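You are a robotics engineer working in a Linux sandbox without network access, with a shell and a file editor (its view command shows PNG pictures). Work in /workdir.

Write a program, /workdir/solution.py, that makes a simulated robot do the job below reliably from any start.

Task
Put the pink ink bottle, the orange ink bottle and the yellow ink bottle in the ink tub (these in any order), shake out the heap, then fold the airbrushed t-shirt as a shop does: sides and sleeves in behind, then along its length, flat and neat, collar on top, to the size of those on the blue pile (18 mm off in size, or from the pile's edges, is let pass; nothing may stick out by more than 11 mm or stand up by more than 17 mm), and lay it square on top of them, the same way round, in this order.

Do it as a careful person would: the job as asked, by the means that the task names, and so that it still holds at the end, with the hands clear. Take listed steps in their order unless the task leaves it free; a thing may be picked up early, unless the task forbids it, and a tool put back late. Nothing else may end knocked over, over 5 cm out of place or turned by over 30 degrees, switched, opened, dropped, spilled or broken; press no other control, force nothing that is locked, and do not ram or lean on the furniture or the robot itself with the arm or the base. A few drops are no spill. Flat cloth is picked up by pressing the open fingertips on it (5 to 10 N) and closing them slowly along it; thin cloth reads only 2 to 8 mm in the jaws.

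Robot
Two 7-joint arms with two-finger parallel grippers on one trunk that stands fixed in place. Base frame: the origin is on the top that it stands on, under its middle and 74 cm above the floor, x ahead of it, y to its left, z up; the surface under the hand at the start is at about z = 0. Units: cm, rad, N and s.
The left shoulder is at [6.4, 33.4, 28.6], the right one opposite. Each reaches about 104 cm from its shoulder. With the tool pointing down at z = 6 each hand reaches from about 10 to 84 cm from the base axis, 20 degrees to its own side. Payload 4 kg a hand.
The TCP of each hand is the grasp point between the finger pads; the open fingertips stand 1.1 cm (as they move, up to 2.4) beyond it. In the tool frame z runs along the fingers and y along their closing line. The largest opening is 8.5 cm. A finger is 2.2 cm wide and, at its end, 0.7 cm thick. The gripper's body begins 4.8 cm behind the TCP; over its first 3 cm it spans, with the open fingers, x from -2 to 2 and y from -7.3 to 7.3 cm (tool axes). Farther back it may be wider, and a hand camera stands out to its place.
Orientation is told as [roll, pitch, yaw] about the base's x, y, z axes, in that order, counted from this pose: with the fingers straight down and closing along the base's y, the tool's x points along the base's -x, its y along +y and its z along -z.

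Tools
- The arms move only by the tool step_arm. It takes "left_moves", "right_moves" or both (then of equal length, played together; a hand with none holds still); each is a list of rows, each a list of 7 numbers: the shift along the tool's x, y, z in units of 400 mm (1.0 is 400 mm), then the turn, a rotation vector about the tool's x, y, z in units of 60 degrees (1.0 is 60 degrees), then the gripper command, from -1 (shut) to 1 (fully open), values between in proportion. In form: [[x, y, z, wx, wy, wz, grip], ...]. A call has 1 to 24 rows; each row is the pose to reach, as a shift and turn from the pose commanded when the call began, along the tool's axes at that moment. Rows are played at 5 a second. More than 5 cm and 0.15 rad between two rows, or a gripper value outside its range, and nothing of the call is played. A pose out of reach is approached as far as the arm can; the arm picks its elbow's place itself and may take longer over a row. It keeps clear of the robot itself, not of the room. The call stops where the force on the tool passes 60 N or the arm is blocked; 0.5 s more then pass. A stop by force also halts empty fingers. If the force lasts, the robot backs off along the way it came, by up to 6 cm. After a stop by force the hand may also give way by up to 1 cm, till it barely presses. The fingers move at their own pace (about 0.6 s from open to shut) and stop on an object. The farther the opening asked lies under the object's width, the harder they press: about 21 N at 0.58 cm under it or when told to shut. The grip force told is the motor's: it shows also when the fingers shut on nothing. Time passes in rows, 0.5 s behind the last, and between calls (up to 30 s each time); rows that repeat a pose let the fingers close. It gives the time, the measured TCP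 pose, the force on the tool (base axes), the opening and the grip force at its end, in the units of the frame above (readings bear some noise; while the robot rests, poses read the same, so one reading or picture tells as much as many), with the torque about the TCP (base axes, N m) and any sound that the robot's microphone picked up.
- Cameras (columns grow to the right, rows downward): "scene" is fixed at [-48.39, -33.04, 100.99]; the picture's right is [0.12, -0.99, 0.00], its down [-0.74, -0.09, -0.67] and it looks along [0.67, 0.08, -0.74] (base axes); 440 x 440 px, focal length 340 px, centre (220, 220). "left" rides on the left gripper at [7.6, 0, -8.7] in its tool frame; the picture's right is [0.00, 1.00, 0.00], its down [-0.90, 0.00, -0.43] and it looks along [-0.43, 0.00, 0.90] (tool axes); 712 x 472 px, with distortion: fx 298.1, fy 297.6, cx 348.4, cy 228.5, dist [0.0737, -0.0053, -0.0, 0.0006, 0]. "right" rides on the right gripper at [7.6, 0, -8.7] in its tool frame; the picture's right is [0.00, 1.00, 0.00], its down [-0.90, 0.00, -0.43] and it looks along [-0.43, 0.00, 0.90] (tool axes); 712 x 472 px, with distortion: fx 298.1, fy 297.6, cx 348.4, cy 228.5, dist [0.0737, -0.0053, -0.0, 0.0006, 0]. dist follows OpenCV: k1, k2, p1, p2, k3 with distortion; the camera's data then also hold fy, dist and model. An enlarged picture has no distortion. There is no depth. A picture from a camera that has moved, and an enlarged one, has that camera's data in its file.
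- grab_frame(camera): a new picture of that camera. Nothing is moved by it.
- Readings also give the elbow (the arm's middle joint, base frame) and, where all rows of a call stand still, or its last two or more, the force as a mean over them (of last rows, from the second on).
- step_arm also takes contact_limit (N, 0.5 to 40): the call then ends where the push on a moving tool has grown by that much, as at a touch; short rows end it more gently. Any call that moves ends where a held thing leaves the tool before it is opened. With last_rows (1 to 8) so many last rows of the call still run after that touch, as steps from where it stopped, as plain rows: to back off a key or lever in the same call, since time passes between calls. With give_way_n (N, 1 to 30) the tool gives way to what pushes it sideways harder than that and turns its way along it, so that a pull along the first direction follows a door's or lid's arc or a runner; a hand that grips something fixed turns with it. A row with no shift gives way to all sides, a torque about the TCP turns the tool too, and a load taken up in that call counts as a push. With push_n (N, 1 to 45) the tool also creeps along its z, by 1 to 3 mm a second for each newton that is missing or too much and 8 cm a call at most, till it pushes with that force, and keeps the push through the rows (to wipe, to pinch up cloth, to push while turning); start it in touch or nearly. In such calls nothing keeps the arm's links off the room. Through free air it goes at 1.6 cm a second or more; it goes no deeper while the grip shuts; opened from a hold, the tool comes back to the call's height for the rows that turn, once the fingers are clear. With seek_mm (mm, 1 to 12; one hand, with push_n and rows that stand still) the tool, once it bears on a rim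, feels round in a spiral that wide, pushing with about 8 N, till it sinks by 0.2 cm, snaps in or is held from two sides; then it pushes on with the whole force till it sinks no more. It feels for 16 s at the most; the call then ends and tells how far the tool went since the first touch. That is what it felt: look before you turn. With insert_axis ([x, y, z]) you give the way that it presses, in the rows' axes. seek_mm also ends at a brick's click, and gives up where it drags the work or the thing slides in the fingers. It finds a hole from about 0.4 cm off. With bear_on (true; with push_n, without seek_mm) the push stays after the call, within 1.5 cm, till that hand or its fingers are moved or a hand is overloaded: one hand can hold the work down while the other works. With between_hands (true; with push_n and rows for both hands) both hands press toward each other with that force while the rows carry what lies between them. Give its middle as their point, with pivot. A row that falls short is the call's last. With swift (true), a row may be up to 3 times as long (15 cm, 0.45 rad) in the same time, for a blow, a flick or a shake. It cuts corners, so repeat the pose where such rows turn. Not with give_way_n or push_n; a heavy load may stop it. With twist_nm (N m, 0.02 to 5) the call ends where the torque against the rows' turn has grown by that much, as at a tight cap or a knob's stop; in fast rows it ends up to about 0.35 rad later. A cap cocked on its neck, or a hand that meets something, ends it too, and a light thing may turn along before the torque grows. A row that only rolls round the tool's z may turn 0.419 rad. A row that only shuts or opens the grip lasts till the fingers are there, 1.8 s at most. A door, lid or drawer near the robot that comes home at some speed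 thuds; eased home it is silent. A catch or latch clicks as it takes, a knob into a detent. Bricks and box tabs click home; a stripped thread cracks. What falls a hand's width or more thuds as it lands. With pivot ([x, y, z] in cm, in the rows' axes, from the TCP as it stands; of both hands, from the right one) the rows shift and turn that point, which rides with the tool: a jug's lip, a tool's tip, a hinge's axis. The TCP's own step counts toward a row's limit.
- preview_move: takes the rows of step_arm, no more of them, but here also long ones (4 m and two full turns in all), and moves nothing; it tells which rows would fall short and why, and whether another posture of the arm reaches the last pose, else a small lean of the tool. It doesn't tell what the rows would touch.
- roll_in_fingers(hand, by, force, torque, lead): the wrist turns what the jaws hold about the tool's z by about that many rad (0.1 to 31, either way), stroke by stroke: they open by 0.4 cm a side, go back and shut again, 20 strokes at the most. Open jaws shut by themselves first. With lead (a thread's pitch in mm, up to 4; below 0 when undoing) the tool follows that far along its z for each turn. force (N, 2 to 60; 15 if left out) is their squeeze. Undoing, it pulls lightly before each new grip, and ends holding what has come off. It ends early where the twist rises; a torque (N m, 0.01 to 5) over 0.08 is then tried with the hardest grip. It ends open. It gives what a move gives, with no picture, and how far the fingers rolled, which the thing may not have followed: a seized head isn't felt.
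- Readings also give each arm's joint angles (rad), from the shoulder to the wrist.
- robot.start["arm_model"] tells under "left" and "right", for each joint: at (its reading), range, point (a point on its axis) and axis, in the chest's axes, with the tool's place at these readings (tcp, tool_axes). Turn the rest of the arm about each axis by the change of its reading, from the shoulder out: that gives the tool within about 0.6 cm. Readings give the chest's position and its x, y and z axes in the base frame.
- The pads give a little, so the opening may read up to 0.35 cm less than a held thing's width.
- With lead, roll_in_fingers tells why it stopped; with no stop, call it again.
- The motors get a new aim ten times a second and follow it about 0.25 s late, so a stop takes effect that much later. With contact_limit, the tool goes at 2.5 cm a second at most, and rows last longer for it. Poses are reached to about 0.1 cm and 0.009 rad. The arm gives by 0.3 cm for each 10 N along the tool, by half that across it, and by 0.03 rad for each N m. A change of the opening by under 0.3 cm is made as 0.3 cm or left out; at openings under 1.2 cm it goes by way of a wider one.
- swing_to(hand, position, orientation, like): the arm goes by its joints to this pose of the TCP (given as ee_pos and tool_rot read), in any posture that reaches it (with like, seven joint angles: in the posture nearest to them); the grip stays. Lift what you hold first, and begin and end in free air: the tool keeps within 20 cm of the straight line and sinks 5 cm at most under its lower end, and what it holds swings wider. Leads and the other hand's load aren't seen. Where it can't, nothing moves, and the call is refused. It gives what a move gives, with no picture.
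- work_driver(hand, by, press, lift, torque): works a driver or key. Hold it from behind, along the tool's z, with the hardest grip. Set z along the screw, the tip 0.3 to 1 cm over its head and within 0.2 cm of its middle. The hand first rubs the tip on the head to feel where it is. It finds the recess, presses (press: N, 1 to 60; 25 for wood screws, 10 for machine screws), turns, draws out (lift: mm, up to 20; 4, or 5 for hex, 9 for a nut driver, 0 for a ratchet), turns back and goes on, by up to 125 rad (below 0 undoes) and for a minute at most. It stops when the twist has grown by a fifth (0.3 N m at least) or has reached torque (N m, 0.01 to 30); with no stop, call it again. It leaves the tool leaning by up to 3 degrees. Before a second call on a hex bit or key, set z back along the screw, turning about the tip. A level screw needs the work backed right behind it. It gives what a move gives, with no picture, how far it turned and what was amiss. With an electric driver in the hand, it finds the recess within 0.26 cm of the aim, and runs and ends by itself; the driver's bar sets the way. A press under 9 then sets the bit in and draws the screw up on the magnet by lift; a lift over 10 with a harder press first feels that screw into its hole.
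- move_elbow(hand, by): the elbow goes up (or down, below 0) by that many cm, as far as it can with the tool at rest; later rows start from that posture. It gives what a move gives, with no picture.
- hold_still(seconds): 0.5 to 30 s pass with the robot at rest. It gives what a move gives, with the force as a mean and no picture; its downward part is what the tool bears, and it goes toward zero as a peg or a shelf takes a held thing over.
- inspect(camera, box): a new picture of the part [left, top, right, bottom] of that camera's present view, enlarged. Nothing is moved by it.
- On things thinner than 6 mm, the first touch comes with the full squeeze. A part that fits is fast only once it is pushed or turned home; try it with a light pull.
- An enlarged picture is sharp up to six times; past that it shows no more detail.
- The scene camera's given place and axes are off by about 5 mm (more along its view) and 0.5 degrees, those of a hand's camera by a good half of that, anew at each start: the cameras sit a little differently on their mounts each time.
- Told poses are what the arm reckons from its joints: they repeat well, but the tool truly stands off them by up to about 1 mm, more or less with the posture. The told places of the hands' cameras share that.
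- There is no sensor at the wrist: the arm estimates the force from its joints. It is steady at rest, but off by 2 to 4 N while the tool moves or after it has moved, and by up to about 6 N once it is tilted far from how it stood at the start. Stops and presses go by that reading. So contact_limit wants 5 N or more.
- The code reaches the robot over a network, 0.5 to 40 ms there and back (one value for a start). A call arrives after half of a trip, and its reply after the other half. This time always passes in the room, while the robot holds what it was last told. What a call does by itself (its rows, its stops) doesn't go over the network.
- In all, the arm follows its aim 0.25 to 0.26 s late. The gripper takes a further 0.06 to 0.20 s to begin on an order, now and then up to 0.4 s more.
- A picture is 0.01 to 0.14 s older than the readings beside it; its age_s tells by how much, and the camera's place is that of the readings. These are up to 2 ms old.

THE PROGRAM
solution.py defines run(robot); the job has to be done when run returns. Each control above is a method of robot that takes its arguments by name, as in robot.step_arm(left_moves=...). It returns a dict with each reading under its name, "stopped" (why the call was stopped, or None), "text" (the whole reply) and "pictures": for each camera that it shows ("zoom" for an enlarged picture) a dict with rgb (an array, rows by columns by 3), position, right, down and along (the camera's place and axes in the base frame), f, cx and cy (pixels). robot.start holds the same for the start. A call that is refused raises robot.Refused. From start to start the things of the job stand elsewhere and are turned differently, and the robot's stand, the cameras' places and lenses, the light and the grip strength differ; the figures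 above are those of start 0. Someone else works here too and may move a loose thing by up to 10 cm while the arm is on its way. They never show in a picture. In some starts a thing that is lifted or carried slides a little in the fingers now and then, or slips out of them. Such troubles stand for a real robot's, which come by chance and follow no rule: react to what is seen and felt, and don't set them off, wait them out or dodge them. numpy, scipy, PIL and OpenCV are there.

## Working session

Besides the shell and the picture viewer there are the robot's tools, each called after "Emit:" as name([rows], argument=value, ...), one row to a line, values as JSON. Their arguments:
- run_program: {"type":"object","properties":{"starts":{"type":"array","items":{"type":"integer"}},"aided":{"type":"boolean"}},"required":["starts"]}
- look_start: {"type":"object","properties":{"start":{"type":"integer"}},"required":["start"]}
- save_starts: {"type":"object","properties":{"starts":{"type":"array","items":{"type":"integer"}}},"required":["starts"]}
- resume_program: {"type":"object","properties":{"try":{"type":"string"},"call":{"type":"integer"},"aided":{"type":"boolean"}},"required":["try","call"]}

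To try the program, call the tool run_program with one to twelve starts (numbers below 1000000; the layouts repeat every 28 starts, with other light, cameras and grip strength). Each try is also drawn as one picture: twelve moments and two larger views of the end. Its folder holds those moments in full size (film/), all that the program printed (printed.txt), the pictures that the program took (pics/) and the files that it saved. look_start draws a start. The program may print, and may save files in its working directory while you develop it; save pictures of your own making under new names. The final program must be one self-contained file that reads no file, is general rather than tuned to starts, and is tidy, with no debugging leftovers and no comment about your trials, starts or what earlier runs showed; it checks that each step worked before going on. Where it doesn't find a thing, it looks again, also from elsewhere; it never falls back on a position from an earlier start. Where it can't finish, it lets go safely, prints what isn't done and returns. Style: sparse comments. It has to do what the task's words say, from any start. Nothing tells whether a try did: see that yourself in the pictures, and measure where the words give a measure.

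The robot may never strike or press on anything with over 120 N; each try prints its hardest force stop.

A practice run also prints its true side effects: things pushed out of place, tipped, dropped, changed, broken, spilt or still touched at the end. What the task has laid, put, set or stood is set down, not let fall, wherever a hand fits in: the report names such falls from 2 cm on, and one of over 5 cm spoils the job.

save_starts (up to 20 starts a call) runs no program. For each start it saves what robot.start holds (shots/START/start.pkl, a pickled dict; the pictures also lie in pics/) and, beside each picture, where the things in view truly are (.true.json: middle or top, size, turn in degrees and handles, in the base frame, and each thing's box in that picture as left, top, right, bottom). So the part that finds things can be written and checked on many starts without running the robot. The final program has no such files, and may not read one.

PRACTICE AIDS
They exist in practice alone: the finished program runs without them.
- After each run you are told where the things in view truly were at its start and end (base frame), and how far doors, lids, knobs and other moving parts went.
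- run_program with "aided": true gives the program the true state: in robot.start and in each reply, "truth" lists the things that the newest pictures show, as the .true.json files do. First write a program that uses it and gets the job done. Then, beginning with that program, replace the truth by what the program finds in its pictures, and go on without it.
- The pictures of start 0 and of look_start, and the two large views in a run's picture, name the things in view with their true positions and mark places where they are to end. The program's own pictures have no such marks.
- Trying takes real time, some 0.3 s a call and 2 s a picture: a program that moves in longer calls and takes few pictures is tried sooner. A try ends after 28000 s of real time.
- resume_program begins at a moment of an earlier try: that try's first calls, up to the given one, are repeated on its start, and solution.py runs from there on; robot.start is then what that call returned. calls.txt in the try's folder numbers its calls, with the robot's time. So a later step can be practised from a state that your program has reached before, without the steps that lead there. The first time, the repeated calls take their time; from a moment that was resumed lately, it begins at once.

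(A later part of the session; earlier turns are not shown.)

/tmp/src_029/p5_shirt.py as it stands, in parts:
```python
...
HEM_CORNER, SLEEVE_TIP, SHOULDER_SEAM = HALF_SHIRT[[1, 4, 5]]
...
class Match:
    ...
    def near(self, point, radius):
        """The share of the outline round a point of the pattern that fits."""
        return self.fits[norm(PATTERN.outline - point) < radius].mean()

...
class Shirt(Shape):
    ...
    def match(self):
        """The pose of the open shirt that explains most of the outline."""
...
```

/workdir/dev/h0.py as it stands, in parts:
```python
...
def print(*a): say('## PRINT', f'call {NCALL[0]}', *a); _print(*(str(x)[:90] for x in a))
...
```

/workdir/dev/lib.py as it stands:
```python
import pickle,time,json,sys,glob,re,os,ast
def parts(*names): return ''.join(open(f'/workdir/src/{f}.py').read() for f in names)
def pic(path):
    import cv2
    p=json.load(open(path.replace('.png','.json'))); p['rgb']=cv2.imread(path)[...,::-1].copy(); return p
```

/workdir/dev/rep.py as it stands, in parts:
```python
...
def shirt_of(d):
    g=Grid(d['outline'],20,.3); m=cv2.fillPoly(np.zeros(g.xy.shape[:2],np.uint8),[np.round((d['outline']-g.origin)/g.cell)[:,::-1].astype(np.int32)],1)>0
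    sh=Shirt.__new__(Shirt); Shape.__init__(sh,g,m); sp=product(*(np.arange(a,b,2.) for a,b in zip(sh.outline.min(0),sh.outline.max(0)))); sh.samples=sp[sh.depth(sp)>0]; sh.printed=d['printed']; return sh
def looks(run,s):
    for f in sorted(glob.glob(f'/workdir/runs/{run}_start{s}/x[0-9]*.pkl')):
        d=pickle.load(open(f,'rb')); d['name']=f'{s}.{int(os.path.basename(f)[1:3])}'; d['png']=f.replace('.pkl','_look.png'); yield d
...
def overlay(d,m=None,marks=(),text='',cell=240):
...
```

```bash
cd /workdir; cat src/p5*; cat dev/h0.py; cat dev/e17.py; cat dev/b.sh; cat dev/rep.py
```

```text
# ---------------------------------------------------------------- seeing the shirt

# The open shirt: x runs from the hem to the collar. This is its left half.
HALF_SHIRT = np.array([[0, 0], [0, 17.1], [28.9, 17.7], [28.3, 21.9], [37, 27.2], [44.4, 14.9], [47.5, 6.7], [48.5, 5.6], [47.4, 0]])
HEM_CORNER, SLEEVE_TIP, SHOULDER_SEAM = HALF_SHIRT[[1, 4, 5]]
PRINT_AT, PRINT_RADIUS = np.array([28.5, 0.]), 8.


def resampled(polygon, step):
    closed = np.vstack([polygon, polygon[:1]])
    along = np.r_[0, np.cumsum(norm(np.diff(closed, axis=0)))]
    steps = np.arange(0, along[-1], step)
    return np.column_stack([np.interp(steps, along, closed[:, i]) for i in (0, 1)])


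class Shape:
    """A region of a grid, with its outline (anticlockwise, a point each cm) and the distance from that."""

    def __init__(self, grid, mask):
        self.grid, self.mask, self.area = grid, mask, grid.area(mask)
        self.field = ndimage.gaussian_filter(grid.depth(mask), .7)
        self.slope = np.gradient(ndimage.gaussian_filter(self.field, .6 / grid.cell), grid.cell)
        outline = ndimage.gaussian_filter1d(grid.outline(mask), 1.5, axis=0, mode='wrap')
        self.outline = resampled(outline if (perp(outline) * np.roll(outline, -1, 0)).sum() > 0 else outline[::-1], 1.)

    def depth(self, xy):
        return self.grid.sample(self.field, xy, -20.)

    def inward(self, xy):
        return unit(np.stack([self.grid.sample(slope, xy) for slope in self.slope], -1))

    def edge(self, start, direction, reach=9.):
        """Where a ray from inside leaves the region, or None."""
        ray = start + np.arange(0, reach, .1)[:, None] * direction
        outside = self.depth(ray) < 0
        return ray[outside.argmax()] if outside.any() and not outside[0] else None


def pattern():
    polygon = np.vstack([HALF_SHIRT, HALF_SHIRT[-2:0:-1] * [1, -1]])
    grid = Grid(polygon, 15, .25)
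    corners = np.round((polygon - grid.origin) / grid.cell)[:, ::-1].astype(np.int32)
    return Shape(grid, cv2.fillPoly(np.zeros(grid.xy.shape[:2], np.uint8), [corners], 1) > 0)


PATTERN = pattern()


class Match:
    """A pose of the open shirt's pattern, and which points of its outline the seen outline bears out."""

    def __init__(self, shirt, frame):
        self.frame = frame = np.array(frame)
        normals = PATTERN.inward(PATTERN.outline)
        for tolerance in (1.6, 1.3, 1., 1., .8, .8, .8):
            points, turned = to_world(frame, PATTERN.outline), to_world([0, 0, frame[2]], normals)
            depth, inward = shirt.depth(points), shirt.inward(points)
            self.fits = np.exp(-.5 * (depth / tolerance) ** 2) * ((inward * turned).sum(1) > .8) * (np.abs(depth) < 2 * tolerance)
            slope = np.column_stack([inward, (inward * perp(points - frame[:2])).sum(1)]) * self.fits[:, None]
            frame -= np.linalg.solve(slope.T @ slope + np.diag([.3, .3, 100.]), slope.T @ (depth * self.fits))
        self.stray = 4. * (PATTERN.depth(to_local(frame, shirt.samples)) < -1.2).sum()
        self.score = self.fits.sum() - .12 * self.stray
        self.print_seen = (norm(to_local(frame, shirt.printed) - PRINT_AT) < PRINT_RADIUS + 3).sum() * shirt.grid.cell ** 2

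    def near(self, point, radius):
        """The share of the outline round a point of the pattern that fits."""
        return self.fits[norm(PATTERN.outline - point) < radius].mean()

    def flat_side(self, side):
        """Whether that side lies out flat, from the hem corner by the sleeve to the shoulder."""
        parts = ((HEM_CORNER, 8, .55), ([16, 17.4], 8, .65), (SLEEVE_TIP, 8, .5), ([46, 10], 5, .5))
        return all(self.near(np.multiply(point, [1, side]), radius) > least for point, radius, least in parts)


class Shirt(Shape):
    """The shirt as seen from above."""

    def __init__(self, room, views, near, z=.5):
        grid = Grid(near, 32, .3)
        blocks = [thing for name, thing in room.things.items() if name not in (*HANDS, 'mast')]
        mosaic = Mosaic(grid, views, z, blocks)
        blue, inset = mosaic(View.shirt_blue), -room.bench.distance(grid.xy)
        cloth = np.where(inset > 1, mosaic(View.shirt) > .42, (blue > .7) & (inset > -4))
        cloth, blue = grid.opened(grid.closed(cloth, .6), .6), blue > .7
        parts = sorted(grid.parts(cloth, 25), key=lambda part: -(part & blue).sum())
        if not parts or grid.area(parts[0] & blue) < 20:
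            raise Failed('the shirt is not in sight')
        super().__init__(grid, ndimage.binary_fill_holes(parts[0]))
        self.printed = grid.xy[grid.opened(mosaic(View.inked) > .5, .6) & self.mask]
        spots = product(*(np.arange(low, high, 2.) for low, high in zip(self.outline.min(0), self.outline.max(0))))
        self.samples = spots[self.depth(spots) > 0]
        self.views, self.z = views, z

    def unseen_rim(self, room):
        """Points next to the shirt that the hands' cameras have not seen."""
        rim = self.outline - 1.5 * self.inward(self.outline)
        rim = at_height(rim[room.free(rim) > 2.5], .5)
        return rim[~np.any([view.sees(rim) for view in self.views if view.hand], 0)]

    def tips(self):
        """The corners of the outline: (point, inward direction, share of a disc round it that is cloth)."""
        disc = product(np.arange(-4.5, 4.6, .5), np.arange(-4.5, 4.6, .5))
        disc = disc[norm(disc) < 4.6]
        inside = self.depth(self.outline[:, None] + disc) > 0
        share = inside.mean(1)
        corner = (share == ndimage.minimum_filter1d(share, 9, mode='wrap')) & (share < .41)
        return [(self.outline[i], unit(disc[inside[i]].mean(0)), share[i]) for i in np.flatnonzero(corner)]

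    def match(self):
        """The pose of the open shirt that explains most of the outline."""
        chords = []
        for outline, step in ((self.outline, 2), (PATTERN.outline, 1)):
            a, b = outline[::step], np.roll(outline, -12, 0)[::step]
            chords.append(((a + b) / 2, angle(b - a), norm(b - a)))
        (middle, turn, length), (own_middle, own_turn, own_length) = chords
        i, j = np.nonzero(np.abs(length[:, None] - own_length) < 1.)
        turn = turn[i] - own_turn[j]
        frames = at_height(to_world(at_height(middle[i], turn), -own_middle[j]), turn)
        score = 3 * np.exp(-.5 * (self.depth(to_world(frames[:, None], PATTERN.outline[::3])) / 1.2) ** 2).sum(1)
        frames, score = frames[np.argsort(-score)[:900]], np.sort(score)[::-1][:900]
        score = score - .12 * 16 * (PATTERN.depth(to_local(frames[:, None], self.samples[::4])) < -2).sum(1)
        matches = []
        for _ in range(20):
            best = frames[score.argmax()]
            matches.append(Match(self, best))
            score[(norm(to_world(frames, PRINT_AT) - to_world(best, PRINT_AT)) < 2.5) & (np.abs(wrap(frames[:, 2] - best[2])) < .12)] = -1e3
        return max(matches, key=lambda match: match.score + .1 * min(match.print_seen, 150))


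def see_shirt(rig, near, z):
    """Looks at the shirt where it should be, then round about, then all over the bench."""
    room, views = rig.room, []
    near = near[room.bench.distance(near) < 4]
    for search in range(3):
        if search == 0 and len(near):
            views.append(rig.look(at_height(near, z)))
        else:
            rig.survey(views, .5 * search)
            near = room.bench.corners()
        try:
            shirt = Shirt(room, views + [rig.view('scene')], near, z)
            break
        except Failed:
            shirt = None
    if shirt is None:
        raise Failed('the shirt is not in sight')
    for _ in range(3):
        rim = shirt.unseen_rim(room)
        if len(rim) < 2:
            break
        around = (shirt.outline - 2 * shirt.inward(shirt.outline))[::8]
        beyond = rim[:, :2] - 5 * shirt.inward(rim)
        points = np.vstack([around, beyond[np.linspace(0, len(rim) - 1, len(around)).astype(int)]])
        views.append(rig.look(at_height(points, 0.), avoid=views))
        shirt = Shirt(room, views + shirt.views[-1:], shirt.outline, z)
    return shirt
import os, re
TUB_SPOTS = np.array([[-3.4, -2.4], [3.4, -2.4], [0., 2.6]])
V = {}
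class TimeUp(BaseException): pass
K = int(re.search(r'start(\d+)', os.getcwd()).group(1)); NP = [0]; CUR = {}
def shirt_truth(rig):
    t = truth(rig, 'airbrushed t-shirt'); return t[0] if t else None
def save(name, im): NP[0] += 1; cv2.imwrite(f'x{NP[0]:02d}_{name}.png', im[..., ::-1])
def view_data(views):
    return [dict(rgb=v.rgb, position=v.position, right=v.axes[0], down=v.axes[1], along=v.axes[2], f=v.focal[0], fy=v.focal[1], cx=v.centre[0], cy=v.centre[1], dist=v.dist, hand=v.hand, hiders=v.hiders, colour=v.bench_colour) for v in views]
def flat(views, frame, name, text, z, size=(30, 18), cell=.1, boxes=(), extra=None):
    local = product(np.arange(size[0], -size[0], -cell), np.arange(size[1], -size[1], -cell)).reshape(int(round(2 * size[0] / cell)), -1, 2)
    class G: xy = to_world(frame, local)
    M = Mosaic(G, views, z); im = np.stack([M(lambda w: w.rgb[..., k]) for k in range(3)], -1).astype(np.uint8).copy()
    for pts, col in boxes:
        for p in (size - to_local(frame, np.array(pts))) / cell: cv2.circle(im, (int(p[1]), int(p[0])), 2, col, -1)
    cv2.putText(im, f'{K} {name} {text}', (2, 14), 0, .45, (255, 255, 0), 1); save(name, im)
    dump(f'v{NP[0]:02d}', dict(frame=frame, views=view_data(views), extra=extra))
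def zoom(f, xy, z, name, half=70):
    v = f.rig.view('scene'); uv = v.pixel(at_height(xy, z)); b = np.clip([uv[0] - half, uv[1] - half, uv[0] + half, uv[1] + half], 0, 439).astype(int).tolist()
    if b[2] - b[0] > 30 and b[3] - b[1] > 30: save(name, f.rig.call('inspect', camera='scene', box=b)['pictures']['zoom']['rgb'])
def note(*a):
    if a[0] == 'tick':
        if time.time() - T0 > LIMIT: raise TimeUp()
    elif a[0] == 'room':
        save_room(a[1].room); say('## ROOM', NCALL[0], f'R={time.time()-T0:.0f}')
    elif a[0] == 'bottle':
        b = a[1].room.things[a[2]]; say('## BOTTLE', NCALL[0], a[2], b.frame, b.height, np.array(a[3]), [(t['centre'], t['yaw'], t['tilt']) for t in truth(a[1], a[2] + ' ink bottle')])
    elif a[0] in ('tub', 'tub held'):
        say('##', a[0], NCALL[0], *a[2:], [(t['top'], t['yaw']) for t in truth(a[1], 'ink tub inside')])
    elif a[0] == 'hang':
        if V.get('hang_pics'):
            s = a[1].rig.aim; zoom(a[1], middle(s), max(s['left'][2], s['right'][2]) / 2, 'hang', 75)
    elif a[0] == 'pinched':
        if V.get('hang_pics'): hand_pics(a[1], 'pinched')
    elif a[0] == 'measured':
        f, b = a[1:3]; t = shirt_truth(f.rig) or {}
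        say('## MEASURED', NCALL[0], *a[3:], 'true', t.get('size'), t.get('top_z'))
        flat([v for v in f.shirt.views if v.hand], b.frame, 'folded', f"{b.size.round(1)} top {t.get('top_z')}", f.shirt.z, (30, 18) if b.size[0] > 35 else (18, 18), boxes=[(b.corners(), (255, 0, 0))])
    elif a[0] == 'pile':
        f, pile, match, views = a[1:]; t = shirt_truth(f.rig) or {}; tp = truth(f.rig, 'folded t-shirt')
        say('## PILE', NCALL[0], pile.frame, pile.size, round(match, 2), [(x['centre'], x['yaw'], x.get('size')) for x in tp])
        on = t and pile.distance(np.array(t['centre'])) < 0
        if on: say('## PLACED top', t.get('top_z'), 'size', t.get('size'), 'corners', to_local(pile.frame, t['corners']).ravel(), 'own', to_local(pile.frame, t['own_corners'] + [t['neck']]).ravel(), [c[2] for c in t['own_corners'] + [t['neck']]])
        flat(views, pile.frame, 'pile', f"top {t.get('top_z') if on else ''}", pile.height - 1.6, (18, 18), boxes=[(pile.corners(), (255, 0, 0))] + ([(t['corners'], (255, 255, 0))] if on else []), extra=dict(shirt=t, pile=tp))
    else:
        say('##', f'R={time.time()-T0:.0f}', f'call {NCALL[0]}', *a)
_look = Handler.look
def _look2(self, near, z=.5):
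    _look(self, near, z); t = shirt_truth(self.rig); m = self.match
    say('## LOOK', NP[0] + 1, f'call {NCALL[0]} R={time.time()-T0:.0f} area {self.shirt.area:.0f} score {m.score:.0f} print {m.print_seen:.0f} frame', m.frame, {k: t.get(k) for k in ('own_corners', 'neck', 'lies_open', 'top_z', 'size')} if t else None)
    save('look', draw(self.shirt, m, t if t and 'own_corners' in t else None, f'{K}.{NP[0]+1} {self.shirt.area:.0f} s{m.score:.0f} p{m.print_seen:.0f} R{time.time()-T0:.0f}'))
    dump(f'x{NP[0]:02d}', dict(outline=self.shirt.outline, printed=self.shirt.printed, frame=m.frame, truth=t, call=NCALL[0]))
Handler.look = _look2
_print = print
def print(*a): say('## PRINT', f'call {NCALL[0]}', *a); _print(*(str(x)[:90] for x in a))
def save_room(room, name='room'):
    dump(name, {k: dict(v.__dict__) for k, v in dict(room.things, bench=room.bench).items()})
def resumed(robot, near=None, z=.5, path=None, quick=False):
    rig = Rig(robot); d = pickle.load(open(path or f'/workdir/rooms/{K % 28}.pkl', 'rb')); T = {}
    for k, v in d.items():
        o = (Block if 'frame' in v else Lump).__new__(Block if 'frame' in v else Lump); o.__dict__.update(v); T[k] = o
    b = T.pop('bench'); rig.room = room = Room(b, [np.sign(to_local(b.frame, T['heap'].xy)[1])]); room.things.update(T)
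    if not path:
        for i, k in zip(INKS, TUB_SPOTS): room.things[i] = standing(to_world(room.things['tub'].frame, k))
    see = Folder.see_pile
    if quick: Folder.see_pile = lambda s, *a: s.room.things['pile']
    f = Folder(rig); Folder.see_pile = see
    if near is not None: f.look(near, z)
    return f
def guarded(body):
    def run(robot):
        try: body(robot)
        except TimeUp: say('## TIME UP'); _print('time up')
        except Exception as e: say(traceback.format_exc()); _print('error', repr(e)[:150])
    return run
def stereo(f, frame, z, name, size=(16, 16)):
    rig = f.rig; best = None
    for hand in HANDS:
        az = azimuth(hand, frame[:2]); out, roll, up = product(np.arange(0, .9, .1), np.arange(-1.2, 1.3, .3), [24, 28, 32]).T
        s = state(np.zeros((len(out), 2)), 0., az + roll, out[:, None] * heading(az)); axes = tool_axes(s)
        look = axes @ unit(CAMERA_AXES[2] - .3 * CAMERA_AXES[1]); s[:, :3] = at_height(frame[:2], z) - up[:, None] * look - axes @ CAMERA_AT
        side = np.pad(4.5 * axes[:, :, 1], ((0, 0), (0, 4))); m = np.min([rig.room.margin(hand, s + k * side) for k in (-1, 1)], 0)
        sc = np.minimum(m, 3) - 6 * (1 + look[:, 2]) - .1 * up - 9 * (s[:, 2] < z + 8) - .01 * rig.effort(hand, s); i = sc.argmax()
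        if best is None or sc[i] > best[0]: best = sc[i], hand, s[i], side[i]
    _, hand, s, side = best; rig.travel(hand, s - side, sight=at_height(to_world(frame, 10 * product([-1, 0, 1], [-1, 0, 1])), z + 8)); views = []
    for k in (-1, 0, 1):
        if k > -1: rig.play(rig.script(hand).to({hand: s + k * side}).wait(1))
        views.append(rig.view(hand))
    t = shirt_truth(rig) or {}; flat([views[1], views[0], views[2]], frame, name, f"top {t.get('top_z')}", z, size)
def placed(f, pile):
    rig = f.rig; stereo(f, pile.frame, 6., 'end'); t = shirt_truth(rig) or {}
    say('## PLACED', NCALL[0], 'top', t.get('top_z'), 'corners', to_local(pile.frame, t['corners']).ravel(), 'own', to_local(pile.frame, t['own_corners'] + [t['neck']]).ravel(), [c[2] for c in t['own_corners'] + [t['neck']]], t['centre'][2], [(x['centre'], x['yaw']) for x in truth(rig, 'folded t-shirt')], pile.frame, pile.size)
    zoom(f, pile.xy, 5., 'side', 55)
def hand_pics(f, name):
    ims = [f.rig.view(h).rgb[130:400, 200:500] for h in HANDS]; save(name, np.hstack(ims))
def quick(robot, pile):
    Folder.plan_ahead = lambda s: None
    f = resumed(robot, quick=True); f.room.things['pile'] = f.reach.kept_free = f.work = f.home = pile; return f
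_run = run
run = guarded(_run)
#!/bin/bash
cd /workdir; dev/mk.sh "$1" $2 src/p[1-9]*.py dev/xlog.py dev/draw.py dev/h0.py ${3:-dev/e5.py}
"""replay of logged looks"""
import sys; sys.path.insert(0,'/workdir/dev')
from lib import *
def note(*a):
    if os.environ.get('N'): print('  note',*a)
exec(parts(*sorted(f[:-3] for f in os.listdir('/workdir/src') if f.endswith('.py')))); exec(open('/workdir/dev/off.py').read())
np.set_printoptions(precision=1,suppress=True,linewidth=200); TUB_SPOTS=np.array([[-3.4,-2.4],[3.4,-2.4],[0,2.6]])
def shirt_of(d):
    g=Grid(d['outline'],20,.3); m=cv2.fillPoly(np.zeros(g.xy.shape[:2],np.uint8),[np.round((d['outline']-g.origin)/g.cell)[:,::-1].astype(np.int32)],1)>0
    sh=Shirt.__new__(Shirt); Shape.__init__(sh,g,m); sp=product(*(np.arange(a,b,2.) for a,b in zip(sh.outline.min(0),sh.outline.max(0)))); sh.samples=sp[sh.depth(sp)>0]; sh.printed=d['printed']; return sh
def looks(run,s):
    for f in sorted(glob.glob(f'/workdir/runs/{run}_start{s}/x[0-9]*.pkl')):
        d=pickle.load(open(f,'rb')); d['name']=f'{s}.{int(os.path.basename(f)[1:3])}'; d['png']=f.replace('.pkl','_look.png'); yield d
def folder(run,s):
    class R: start=pickle.load(open(f'/workdir/shots/{s%28}/start.pkl','rb'))
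    rig=Rig(R); d=pickle.load(open(f'/workdir/runs/{run}_start{s}/room.pkl' if run else f'/workdir/rooms/{s}.pkl','rb')); T={}
    for k,v in d.items():
        o=(Block if 'frame' in v else Lump).__new__(Block if 'frame' in v else Lump); o.__dict__.update(v); T[k]=o
    b=T.pop('bench'); side=np.sign(to_local(b.frame,T['heap'].xy)[1]); rig.room=room=Room(b,[side]); room.things.update(T)
    for i,k in zip(INKS,TUB_SPOTS): room.things[i]=standing(to_world(room.things['tub'].frame,k))
    heap=room.things['heap'].xy; l=heading(b.frame[2]); l=l*np.sign((heap-b.xy)@l); n=perp(heading(b.frame[2]))*side; o=b.xy+l*b.size[0]/2+n*b.size[1]/2
    rig.W=lambda a,bb:o-a*l-bb*n; rig.tab=lambda p:np.stack([(o-np.asarray(p)[...,:2])@l,(o-np.asarray(p)[...,:2])@n],-1); rig.l=l
    Folder.look=lambda s,*n:None; Folder.see_pile=lambda s,*a:s.room.things['pile']
    return rig,Folder(rig)
def overlay(d,m=None,marks=(),text='',cell=240):
    im=cv2.imread(d['png'])[...,::-1].copy(); c=(d['outline'].max(0)+d['outline'].min(0))/2; n=im.shape[0]
    im=cv2.medianBlur(im,5)
    def dot(p,col,r=0): i=n-1-((np.array(p[:2])-c+36)/.3).round().astype(int); cv2.circle(im,(int(i[1]),int(i[0])),r,col,-1)
    if m is not None:
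        for p,f in zip(to_world(m.frame,PATTERN.outline),m.fits): dot(p,(0,255,0) if f>.5 else (255,255,255),int(f>.5))
    t=d['truth']
    if t:
        for k,p in enumerate(t['own_corners']+[t['neck']]): dot(p,[(0,0,0),(0,0,0),(255,255,0),(255,255,0),(255,0,255)][k],2)
    for p in marks: dot(p,(255,0,0),4)
    im[:15]=0; cv2.putText(im,d['name']+' '+text,(2,11),0,.4,(255,255,0),1); return im
```

```bash
cd /workdir; sed -n 265,340p src/p8*; ls runs/029_start29/ | head -80; grep -n "LOOK\|did\|lay \|PRINT\|unplanned" runs/029_start29/log.txt | cut -c1-220 | head -120
```

```text
        if not seen:
            return to_world(block.frame, product([end * block.size[0] / 2], [y, -y]))
        return [self.edge(to_world(block.frame, [end * (block.size[0] / 2 - 8), side * y]), end * heading(block.frame[2]))
                for side in (1, -1)]

    def rate_strip_places(self, frames):
        ease = self.reach.of_pair(frames, [[-23, 8.5], [-23, -8.5]], 0., [[26, 8.5], [26, -8.5]])
        return np.minimum(ease, self.packet_routes.entry(shifted(frames, [LENGTH / 4, 0]))[0] + 6)

    def plan_length_fold(self, strip, seen=True):
        along, edges = heading(strip.frame[2]), self.end_edges(strip, -1, strip.size[1] / 2 - 2.3, seen)
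        crease = to_world(strip.frame, [.1, 0])
        return self.plan_turn_over(self.edge_holds(edges, along, 4., thick=.3), crease, along, .6, (1.6, 1.6))

    def fold_length(self, strip):
        """Turns the hem over onto the shoulders; returns the packet."""
        for _ in range(4):
            strip, plan = self.bring(strip, self.strip_routes, self.plan_length_fold)
            try:
                self.turn_over(*plan)
                return self.see_folded(shifted(strip.frame, [LENGTH / 4, 0]), LENGTH / 2)
            except Missed as trouble:
                print('Looking at the shirt again:', trouble)
                self.free_hands()
                strip = self.see_folded(strip.frame, LENGTH)
        raise Failed('the shirt could not be folded along its length')

    # ---- onto the pile

    def view_pile(self):
        pile = self.room.things['pile']
        hands = [self.pile_hand] if self.reach.of(OTHER[self.pile_hand], pile.xy) < 3 else HANDS
        return self.rig.look(at_height(to_world(pile.frame, 15 * product([-1, 0, 1], [-1, 0, 1])), pile.height), hands)

    def see_pile(self, height=PILE_HEIGHT):
        for _ in range(4):
            old, views = self.room.things['pile'], [self.view_pile()]
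            pile, match = find_pile(views, old.xy, height)
            note('pile', self, pile, match, views)
            if match > .4:
                self.room.things['pile'] = pile
                if norm(pile.xy - old.xy) < 4:
                    return pile
            else:
                self.rig.survey(views, .55)
                found = Room(self.room.bench, self.room.walls)
                find_things(found, views)
                self.room.things['pile'] = found.things.get('pile', old)
        raise GiveUp('the pile is not in sight')

    def stacking_lay(self, starts, pile, turn):
        """The lay that draws a packet, hanging from its fold, over the pile from the collar's end."""
        drop = LENGTH / 2 - 2.5
        way = np.array([[-drop - 4, drop + 3], [-drop - 4, drop + .5], [-.85 * drop - 3, .85 * drop], [-.6 * drop - 2, .6 * drop],
                        [-.3 * drop - 1, .3 * drop + 2], [-2, 4.4], [0, 3.8]]) + [0, pile.height - .2]
        frame = shifted(pile.frame, [3.9 - pile.size[0] / 2, 0], np.pi)
        return Lay(starts, frame, turn, drop + 1, way, .3, STROKE)

    def rate_work_place(self, goal, score):
        pile, options = self.room.things['pile'], []
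        if norm(goal.xy - pile.xy) > 0:
            score += .5 * min(self.plan_pile_slide(pile, goal.frame)[0] - 3, 0) + .5 * self.plan_pushes(goal, pile.frame, [1.5])[0]
        lay = self.stacking_lay({}, goal, 0.)
        self.room.things['pile'] = goal
        for hands in (HANDS, HANDS[::-1]):
            ready = {}
            for hand, side in zip(hands, (1, -1)):
                xy = to_world(lay.frame, [lay.way[0, 0], FOLD_HOLD * side])
                yaw = azimuth(hand, xy) + wrap(lay.frame[2] + side * np.pi / 2 - azimuth(hand, xy))
                ready[hand] = state(xy, lay.way[0, 1], yaw, opening=0.)[None]
            ready = {hand: k[0] for hand, k in with_leans(self.room, ready, ()).items()}
            options.append((score + lay.rate_descent(self.rig, lay.descent_keys(self.room, ready)), goal, hands))
        self.room.things['pile'] = pile
        return max(options, key=lambda option: option[0])

    def work_places(self):
calls.txt
film
film.png
log.txt
pics
printed.txt
room.pkl
solution.py
v01.pkl
v25.pkl
v27.pkl
v29.pkl
v31.pkl
v32.pkl
v34.pkl
v35.pkl
v36.pkl
v37.pkl
v38.pkl
v39.pkl
v40.pkl
v41.pkl
v42.pkl
x01_pile.png
x02.pkl
x02_look.png
x03.pkl
x03_look.png
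x04.pkl
x04_look.png
x05.pkl
x05_look.png
x06.pkl
x06_look.png
x07.pkl
x07_look.png
x08.pkl
x08_look.png
x09.pkl
x09_look.png
x10.pkl
x10_look.png
x11.pkl
x11_look.png
x12.pkl
x12_look.png
x13.pkl
x13_look.png
x14.pkl
x14_look.png
x15.pkl
x15_look.png
x16.pkl
x16_look.png
x17.pkl
x17_look.png
x18.pkl
x18_look.png
x19.pkl
x19_look.png
x20.pkl
x20_look.png
x21.pkl
x21_look.png
x22.pkl
x22_look.png
x23.pkl
x23_look.png
x24.pkl
x24_look.png
x25_folded.png
x26.pkl
x26_look.png
x27_folded.png
x28.pkl
x28_look.png
x29_folded.png
x30.pkl
x30_look.png
x31_folded.png
72:## R=364 call 61 unplanned rate_work_place  the pile cannot be pushed back
73:## R=382 call 61 unplanned rate_work_place  the pile cannot be pushed back
74:## R=401 call 61 unplanned rate_work_place  the pile cannot be pushed back
75:## R=451 call 61 unplanned plan_onto_pile (<<run_path>.Block object at 0x7fe0513f6ba0>, False) the shirt cannot be brought to the pile
76:## R=476 call 61 unplanned plan_onto_pile (<<run_path>.Block object at 0x7fe0513f6ba0>, False) the shirt cannot be brought to the pile
77:## R=482 call 61 unplanned plan_onto_pile (<<run_path>.Block object at 0x7fe0513f6ba0>, False) the shirt cannot be brought to the pile
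78:## R=487 call 61 unplanned plan_onto_pile (<<run_path>.Block object at 0x7fe0513f6ba0>, False) the shirt cannot be brought to the pile
79:## R=489 call 61 unplanned plan_onto_pile (<<run_path>.Block object at 0x7fe0513f6ba0>, False) the shirt cannot be brought to the pile
80:## R=502 call 61 unplanned plan_onto_pile (<<run_path>.Block object at 0x7fe0513f6ba0>, False) the shirt cannot be brought to the pile
82:## R=528 call 61 unplanned plan_length_fold (<<run_path>.Block object at 0x7fe0513f6ac0>, False) the hands cannot make that fold
83:## R=536 call 61 unplanned plan_length_fold (<<run_path>.Block object at 0x7fe0513f6ac0>, False) the hands cannot make that fold
84:## R=536 call 61 unplanned plan_length_fold (<<run_path>.Block object at 0x7fe0513f6ac0>, False) the hands cannot make that fold
85:## R=539 call 61 unplanned plan_length_fold (<<run_path>.Block object at 0x7fe0513f6ac0>, False) the hands cannot make that fold
86:## R=539 call 61 unplanned plan_length_fold (<<run_path>.Block object at 0x7fe0513f6ac0>, False) the hands cannot make that fold
87:## R=540 call 61 unplanned plan_length_fold (<<run_path>.Block object at 0x7fe0513f6ac0>, False) the hands cannot make that fold
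88:## R=540 call 61 unplanned plan_length_fold (<<run_path>.Block object at 0x7fe0513f6ac0>, False) the hands cannot make that fold
89:## R=541 call 61 unplanned plan_length_fold (<<run_path>.Block object at 0x7fe0513f6ac0>, False) the hands cannot make that fold
90:## R=545 call 61 unplanned plan_length_fold (<<run_path>.Block object at 0x7fe0513f6ac0>, False) the hands cannot make that fold
91:## R=546 call 61 unplanned plan_length_fold (<<run_path>.Block object at 0x7fe0513f6ac0>, False) the hands cannot make that fold
98:## LOOK 2 call 64 R=584 area 330 score 29 print 0 frame [ 50.62 -89.81   1.81] {'own_corners': [[62.5, -81.8, 0.2], [57.8, -76.0, 0.1], [58.4, -66.5, 0.8], [64.4, -73.8, 1.3]], 'neck': [58.5, -65.5, 0.4], 'lies_open':
114:## LOOK 3 call 79 R=890 area 388 score 33 print 0 frame [ 56.21 -46.56  -4.35] {'own_corners': [[31.4, -23.1, 0.2], [32.8, -24.2, 0.1], [29.3, -24.7, 0.1], [28.3, -19.2, 0.1]], 'neck': [31.6, -26.5, 1.5], 'lies_open'
115:## R=891 call 79 did line
116:## R=891 call 79 unplanned plan_first_fold (1, 0) the shirt is not open yet
117:## R=891 call 79 unplanned plan_first_fold (-1, 0) the shirt is not open yet
132:## LOOK 4 call 93 R=1145 area 611 score 59 print 0 frame [76.05 -1.84 -3.85] {'own_corners': [[40.1, -0.3, 1.0], [44.7, 6.6, 0.2], [56.7, 34.3, 1.0], [55.5, 23.2, 0.1]], 'neck': [57.6, 30.0, 0.2], 'lies_open': 0.32, 
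133:## R=1145 call 93 did line
134:## R=1145 call 93 unplanned plan_first_fold (1, 0) the shirt is not open yet
135:## R=1145 call 93 unplanned plan_first_fold (-1, 0) the shirt is not open yet
136:## R=1145 call 93 unplanned plan_edge (['line', 'line'], 'side', ('hem', 1), ('shoulder', 1)) that corner does not show
137:## R=1145 call 93 unplanned plan_edge (['line', 'line'], 'side', ('shoulder', -1), ('hem', -1)) that corner does not show
138:## R=1145 call 93 unplanned plan_edge (['line', 'line'], 'sleeve', ('hem', 1), ('sleeve', 1)) that corner does not show
139:## R=1145 call 93 unplanned plan_edge (['line', 'line'], 'sleeve', ('sleeve', -1), ('hem', -1)) that corner does not show
140:## R=1145 call 93 unplanned plan_edge (['line', 'line'], 'hem', ('hem', -1), ('hem', 1)) that corner does not show
141:## R=1148 call 93 lay collar 6.269403791850044 [20.5  33.5   3.14] [-45.4  43.9] 29.1 {'right': array([34.73, 14.77,  2.22, -0.42, -0.  ,  0.  ,  4.  ]), 'left': array([52.76, 37.17,  2.22, -1.  , -0.  ,  0.  ,  4.  
158:## LOOK 5 call 109 R=1561 area 811 score 40 print 0 frame [18.64 33.16 -0.02] {'own_corners': [[36.9, 18.4, 0.4], [43.5, 25.2, 0.2], [27.7, 50.1, 2.1], [35.5, 47.0, 0.6]], 'neck': [28.2, 51.6, 0.2], 'lies_open': 0.44
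159:## R=1561 call 109 did collar
160:## R=1561 call 109 unplanned plan_first_fold (1, 0) the shirt is not open yet
161:## R=1561 call 109 unplanned plan_first_fold (-1, 0) the shirt is not open yet
162:## R=1563 call 109 lay chord 9.094270222980823 [16.5  35.5   3.14] [-49.   47.5] 48.13714541201989 {'left': array([22.38, 51.56,  2.36,  1.74,  0.04, -0.22,  4.  ]), 'right': array([44.73, 27.97,  2.36,  0.33,  0.21,
181:## LOOK 6 call 127 R=1978 area 785 score 51 print 0 frame [25.51 14.69  2.14] {'own_corners': [[34.9, 21.2, 0.3], [16.6, 16.5, 0.4], [21.0, 53.1, 2.7], [24.1, 43.3, 3.8]], 'neck': [24.5, 58.3, 0.2], 'lies_open': 0.42
182:## R=1978 call 127 did chord
183:## R=1978 call 127 unplanned plan_first_fold (1, 0) the shirt is not open yet
184:## R=1978 call 127 unplanned plan_first_fold (-1, 0) the shirt is not open yet
185:## R=1980 call 127 lay chord 8.938201291161116 [18.5  31.5   2.97] [-49.   47.5] 37.602781378048505 {'right': array([17.2 , 15.3 ,  2.33,  1.05,  0.08,  0.13,  4.  ]), 'left': array([36.68, 24.88,  2.22, -0.26, -0.  
205:## LOOK 7 call 146 R=2334 area 1216 score 53 print 54 frame [15.63 30.33 -0.24] {'own_corners': [[20.6, 42.0, 1.7], [16.4, 21.8, 1.1], [49.0, 16.3, 0.8], [57.1, 40.7, 0.6]], 'neck': [56.9, 29.4, 0.2], 'lies_open': 0.
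206:## R=2334 call 146 did chord
207:## R=2334 call 146 unplanned plan_first_fold (1, 0) the shirt is not open yet
208:## R=2334 call 146 unplanned plan_first_fold (-1, 0) the shirt is not open yet
209:## R=2336 call 146 lay chord 6.752257340007483 [16.5  37.5   3.14] [-49.   47.5] 49.10739299766875 {'left': array([21.35, 45.85,  2.39,  1.67,  0.04, -0.45,  4.  ]), 'right': array([55.06, 38.42,  2.29,  1.21,  0.24,
227:## LOOK 8 call 163 R=2632 area 1361 score 61 print 0 frame [16.3  62.76 -1.11] {'own_corners': [[12.8, 52.5, 0.2], [29.7, 54.7, 1.1], [56.4, 41.1, 0.8], [19.4, 19.5, 2.6]], 'neck': [38.2, 21.5, 0.2], 'lies_open': 0.7
228:## R=2632 call 163 did chord
229:## R=2632 call 163 unplanned plan_first_fold (1, 0) the shirt is not open yet
230:## R=2632 call 163 unplanned plan_first_fold (-1, 0) the shirt is not open yet
231:## R=2632 call 163 unplanned plan_edge  that corner does not show
232:## R=2635 call 163 unplanned plan_edge  that corner does not show
233:## R=2638 call 163 unplanned plan_edge  that corner does not show
234:## R=2641 call 163 lay side 10.519082306804538 [62.5  37.5   6.28] [-44.66  43.16] 41.523895475685876 {'right': array([22.44, 18.22,  2.33,  1.74, -0.03,  0.15,  4.  ]), 'left': array([13.26, 57.55,  2.36,  2.42,  0.
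250:## LOOK 9 call 178 R=2832 area 1128 score 50 print 38 frame [56.89 62.01 -1.73] {'own_corners': [[55.0, 54.9, 0.4], [45.0, 51.8, 1.3], [26.8, 31.6, 0.6], [50.7, 18.1, 1.0]], 'neck': [49.4, 15.4, 0.2], 'lies_open': 0.
251:## R=2833 call 178 did side
252:## R=2833 call 178 unplanned plan_first_fold (1, 0) the shirt is not open yet
253:## R=2833 call 178 unplanned plan_first_fold (-1, 0) the shirt is not open yet
254:## R=2835 call 178 lay chord 10.102448493519919 [20.5  35.5   2.97] [-41.   39.5] 55.0 {'left': array([62.57, 56.83,  2.39,  0.81,  0.21,  0.22,  4.  ]), 'right': array([28.71, 31.39,  2.36,  2.3 , -0.15,  0.17,  4. 
271:## LOOK 10 call 194 R=3143 area 1171 score 51 print 58 frame [12.04 47.03  5.44] {'own_corners': [[25.3, 50.5, 0.2], [27.5, 41.1, 0.2], [15.2, 11.9, 0.6], [55.5, 37.1, 0.3]], 'neck': [41.8, 15.7, 0.2], 'lies_open': 0
272:## R=3144 call 194 did chord
273:## R=3144 call 194 unplanned plan_first_fold (1, -2) the shirt is not open yet
274:## R=3144 call 194 unplanned plan_first_fold (-1, -2) the shirt is not open yet
290:## LOOK 11 call 209 R=3396 area 634 score 44 print 0 frame [53.91  8.28  2.03] {'own_corners': [[39.3, 10.2, 1.4], [41.2, 21.8, 2.4], [25.0, 44.4, 1.7], [35.0, 35.6, 0.1]], 'neck': [28.1, 42.2, 0.4], 'lies_open': 0.3
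291:## R=3396 call 209 did line
292:## R=3396 call 209 unplanned plan_first_fold (1, -4) the shirt is not open yet
293:## R=3396 call 209 unplanned plan_first_fold (-1, -4) the shirt is not open yet
294:## R=3398 call 209 lay chord 12.415650873683418 [58.5  31.5   6.28] [-41.   39.5] 55.0 {'right': array([39.25,  3.41,  2.22,  1.78,  0.  , -0.  ,  4.  ]), 'left': array([32.68, 50.05,  2.22,  1.29, -0.  , -0.  ,  4. 
311:## LOOK 12 call 225 R=3751 area 909 score 64 print 18 frame [71.68 13.03  2.14] {'own_corners': [[59.2, 12.3, 0.1], [52.5, 24.3, 0.2], [51.1, 51.1, 3.9], [29.9, 30.8, 1.1]], 'neck': [48.6, 50.2, 0.2], 'lies_open': 0.
312:## R=3751 call 225 did chord
313:## R=3751 call 225 unplanned plan_first_fold (1, -6) the shirt is not open yet
314:## R=3751 call 225 unplanned plan_first_fold (-1, -6) the shirt is not open yet
315:## R=3754 call 225 unplanned plan_edge  that shoulder does not show
316:## R=3756 call 225 unplanned plan_edge  that corner does not show
317:## R=3756 call 225 unplanned plan_edge  that corner does not show
318:## R=3756 call 225 unplanned plan_edge  that shoulder does not show
319:## R=3756 call 225 lay side 12.830093060320536 [18.5  31.5   3.14] [-44.66  43.16] 41.523895475685876 {'right': array([58.22,  6.56,  2.22,  1.63,  0.  , -0.  ,  4.  ]), 'left': array([36.58, 41.08,  2.22, -0.71, -0.
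334:## LOOK 13 call 239 R=4004 area 1209 score 45 print 42 frame [34.97 10.76  1.34] {'own_corners': [[24.2, 12.1, 0.5], [38.2, 13.9, 0.3], [55.9, 38.5, 0.7], [26.5, 49.4, 0.1]], 'neck': [33.3, 53.6, 0.2], 'lies_open': 0
335:## R=4004 call 239 did side
336:## R=4004 call 239 unplanned plan_first_fold (1, -8) the shirt is not open yet
337:## R=4004 call 239 unplanned plan_first_fold (-1, -8) the shirt is not open yet
338:## R=4007 call 239 lay chord 7.043116814963443 [16.5  37.5   3.14] [-49.   47.5] 53.961003045835305 {'left': array([19.3 , 52.5 ,  2.39,  2.12,  0.16, -0.26,  4.  ]), 'right': array([53.05, 37.05,  2.34,  0.73,  0.45
358:## LOOK 14 call 258 R=4237 area 1378 score 89 print 0 frame [51.14 36.97  3.02] {'own_corners': [[52.7, 54.4, 0.2], [47.8, 22.2, 0.5], [18.7, 18.2, 0.6], [21.7, 54.8, 4.0]], 'neck': [20.7, 44.7, 0.7], 'lies_open': 0.
359:## R=4237 call 258 did chord
360:## R=4237 call 258 unplanned plan_first_fold (1, -10) the shirt is not open yet
361:## R=4237 call 258 unplanned plan_first_fold (-1, -10) the shirt is not open yet
362:## R=4237 call 258 unplanned plan_edge  that shoulder does not show
363:## R=4237 call 258 unplanned plan_edge  that shoulder does not show
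364:## R=4240 call 258 unplanned plan_edge  the shirt is out of reach
365:## R=4244 call 258 unplanned plan_edge  that shoulder does not show
366:## R=4244 call 258 lay hem 6.615709234451973 [26.5   7.5   4.19] [-50.1  48.6] 31.900000000000002 {'left': array([50.97, 52.88,  2.22, -2.12,  0.  ,  0.  ,  4.  ]), 'right': array([46.92, 22.73,  2.33,  1.93, -0.05, 
386:## LOOK 15 call 277 R=4503 area 1581 score 82 print 147 frame [23.56  2.58  1.09] {'own_corners': [[13.8, 17.9, 2.0], [40.7, 0.9, 1.3], [60.7, 25.2, 0.5], [24.5, 41.4, 0.1]], 'neck': [43.9, 44.6, 0.2], 'lies_open': 0
387:## R=4503 call 277 did hem
388:## R=4503 call 277 unplanned plan_first_fold (1, -12) the shirt is not open yet
389:## R=4503 call 277 unplanned plan_first_fold (-1, -12) the shirt is not open yet
390:## R=4503 call 277 unplanned plan_edge  that shoulder does not show
391:## R=4507 call 277 unplanned plan_edge  that corner does not show
392:## R=4510 call 277 unplanned plan_edge  the hem does not show
393:## R=4510 call 277 unplanned plan_edge  that shoulder does not show
394:## R=4510 call 277 lay side 10.820580301776074 [62.5  33.5   6.28] [-44.66  43.16] 41.523895475685876 {'left': array([56.06, 33.6 ,  2.22,  0.8 , -0.  , -0.  ,  4.  ]), 'right': array([39.97,  1.22,  2.22,  1.91,  0.
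413:## LOOK 16 call 295 R=4735 area 1576 score 96 print 145 frame [46.93  9.34  1.56] {'own_corners': [[31.9, 18.9, 1.8], [62.6, 13.5, 1.7], [57.6, 46.2, 0.6], [21.8, 47.2, 0.9]], 'neck': [47.8, 56.3, 0.2], 'lies_open': 
414:## R=4735 call 295 did side
415:## R=4735 call 295 unplanned plan_first_fold (1, -14) the shirt is not open yet
416:## R=4735 call 295 unplanned plan_first_fold (-1, -14) the shirt is not open yet
417:## R=4750 call 295 unplanned plan_edge  that corner does not show
418:## R=4750 call 295 unplanned plan_edge  the hem does not show
419:## R=4750 call 295 unplanned plan_edge  the shirt is out of reach
420:## R=4750 call 295 lay side 13.302172417106531 [18.5  33.5   3.14] [-44.66  43.16] 41.523895475685876 {'right': array([33.22, 16.09,  2.22,  0.79, -0.  , -0.  ,  4.  ]), 'left': array([33.06, 52.39,  2.22,  1.85,  0.
439:## LOOK 17 call 313 R=5160 area 1585 score 102 print 147 frame [32.94  9.61  1.59] {'own_corners': [[17.4, 16.7, 1.3], [47.9, 15.1, 1.8], [58.0, 46.9, 0.7], [22.6, 47.4, 0.1]], 'neck': [31.7, 56.5, 0.2], 'lies_open':
440:## R=5160 call 313 did side
441:## R=5160 call 313 unplanned plan_first_fold (1, -16) the shirt is not open yet
442:## R=5160 call 313 unplanned plan_first_fold (-1, -16) the shirt is not open yet
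458:## LOOK 18 call 328 R=5380 area 600 score 41 print 0 frame [32.22  8.68 -0.03] {'own_corners': [[44.6, 18.3, 0.2], [51.6, 9.2, 0.7], [39.7, -8.7, 0.1], [41.0, 22.5, 0.1]], 'neck': [41.4, 11.7, 4.5], 'lies_open': 0.32
459:## R=5380 call 328 did line
460:## R=5380 call 328 unplanned plan_first_fold (1, -18) the shirt is not open yet
461:## R=5380 call 328 unplanned plan_first_fold (-1, -18) the shirt is not open yet
475:## LOOK 19 call 341 R=5656 area 541 score 42 print 0 frame [-10.37  15.87   0.59] {'own_corners': [[11.2, 54.1, 0.2], [27.3, 45.7, 0.2], [29.5, 23.8, 0.1], [15.6, 50.1, 0.1]], 'neck': [21.3, 35.9, 0.2], 'lies_open': 
```

```bash
cd /workdir/dev; cat > t_a.py <<'E'
from rep import *
L=[d for d in looks('029',29)]
ims=[]
for d in L:
    if d['name'] in ('29.14','29.15','29.16','29.17'):
        sh=shirt_of(d); m=sh.match()
        parts = ((HEM_CORNER, 8, .55), ([16, 17.4], 8, .65), (SLEEVE_TIP, 8, .5), ([46, 10], 5, .5))
        print(d['name'], m.score, [[round(m.near(np.multiply(p,[1,s]),r),2) for p,r,l in parts] for s in (1,-1)])
        ims.append(cv2.resize(overlay(d,m),None,fx=2,fy=2))
cv2.imwrite('/tmp/a.png',np.vstack([np.hstack(ims[:2]),np.hstack(ims[2:])])[...,::-1])
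E
python t_a.py
```

```text
29.14 89.07652282714844 [[np.float32(0.82), np.float32(0.99), np.float32(0.18), np.float32(0.0)], [np.float32(0.94), np.float32(0.9), np.float32(0.0), np.float32(0.0)]]
29.15 82.3628158569336 [[np.float32(0.14), np.float32(0.98), np.float32(0.02), np.float32(0.28)], [np.float32(0.18), np.float32(0.98), np.float32(0.25), np.float32(0.98)]]
29.16 96.18437957763672 [[np.float32(0.06), np.float32(0.74), np.float32(0.97), np.float32(0.94)], [np.float32(0.31), np.float32(0.96), np.float32(0.0), np.float32(0.97)]]
29.17 99.1159896850586 [[np.float32(0.24), np.float32(0.92), np.float32(0.0), np.float32(0.94)], [np.float32(0.21), np.float32(0.96), np.float32(0.92), np.float32(0.98)]]
```

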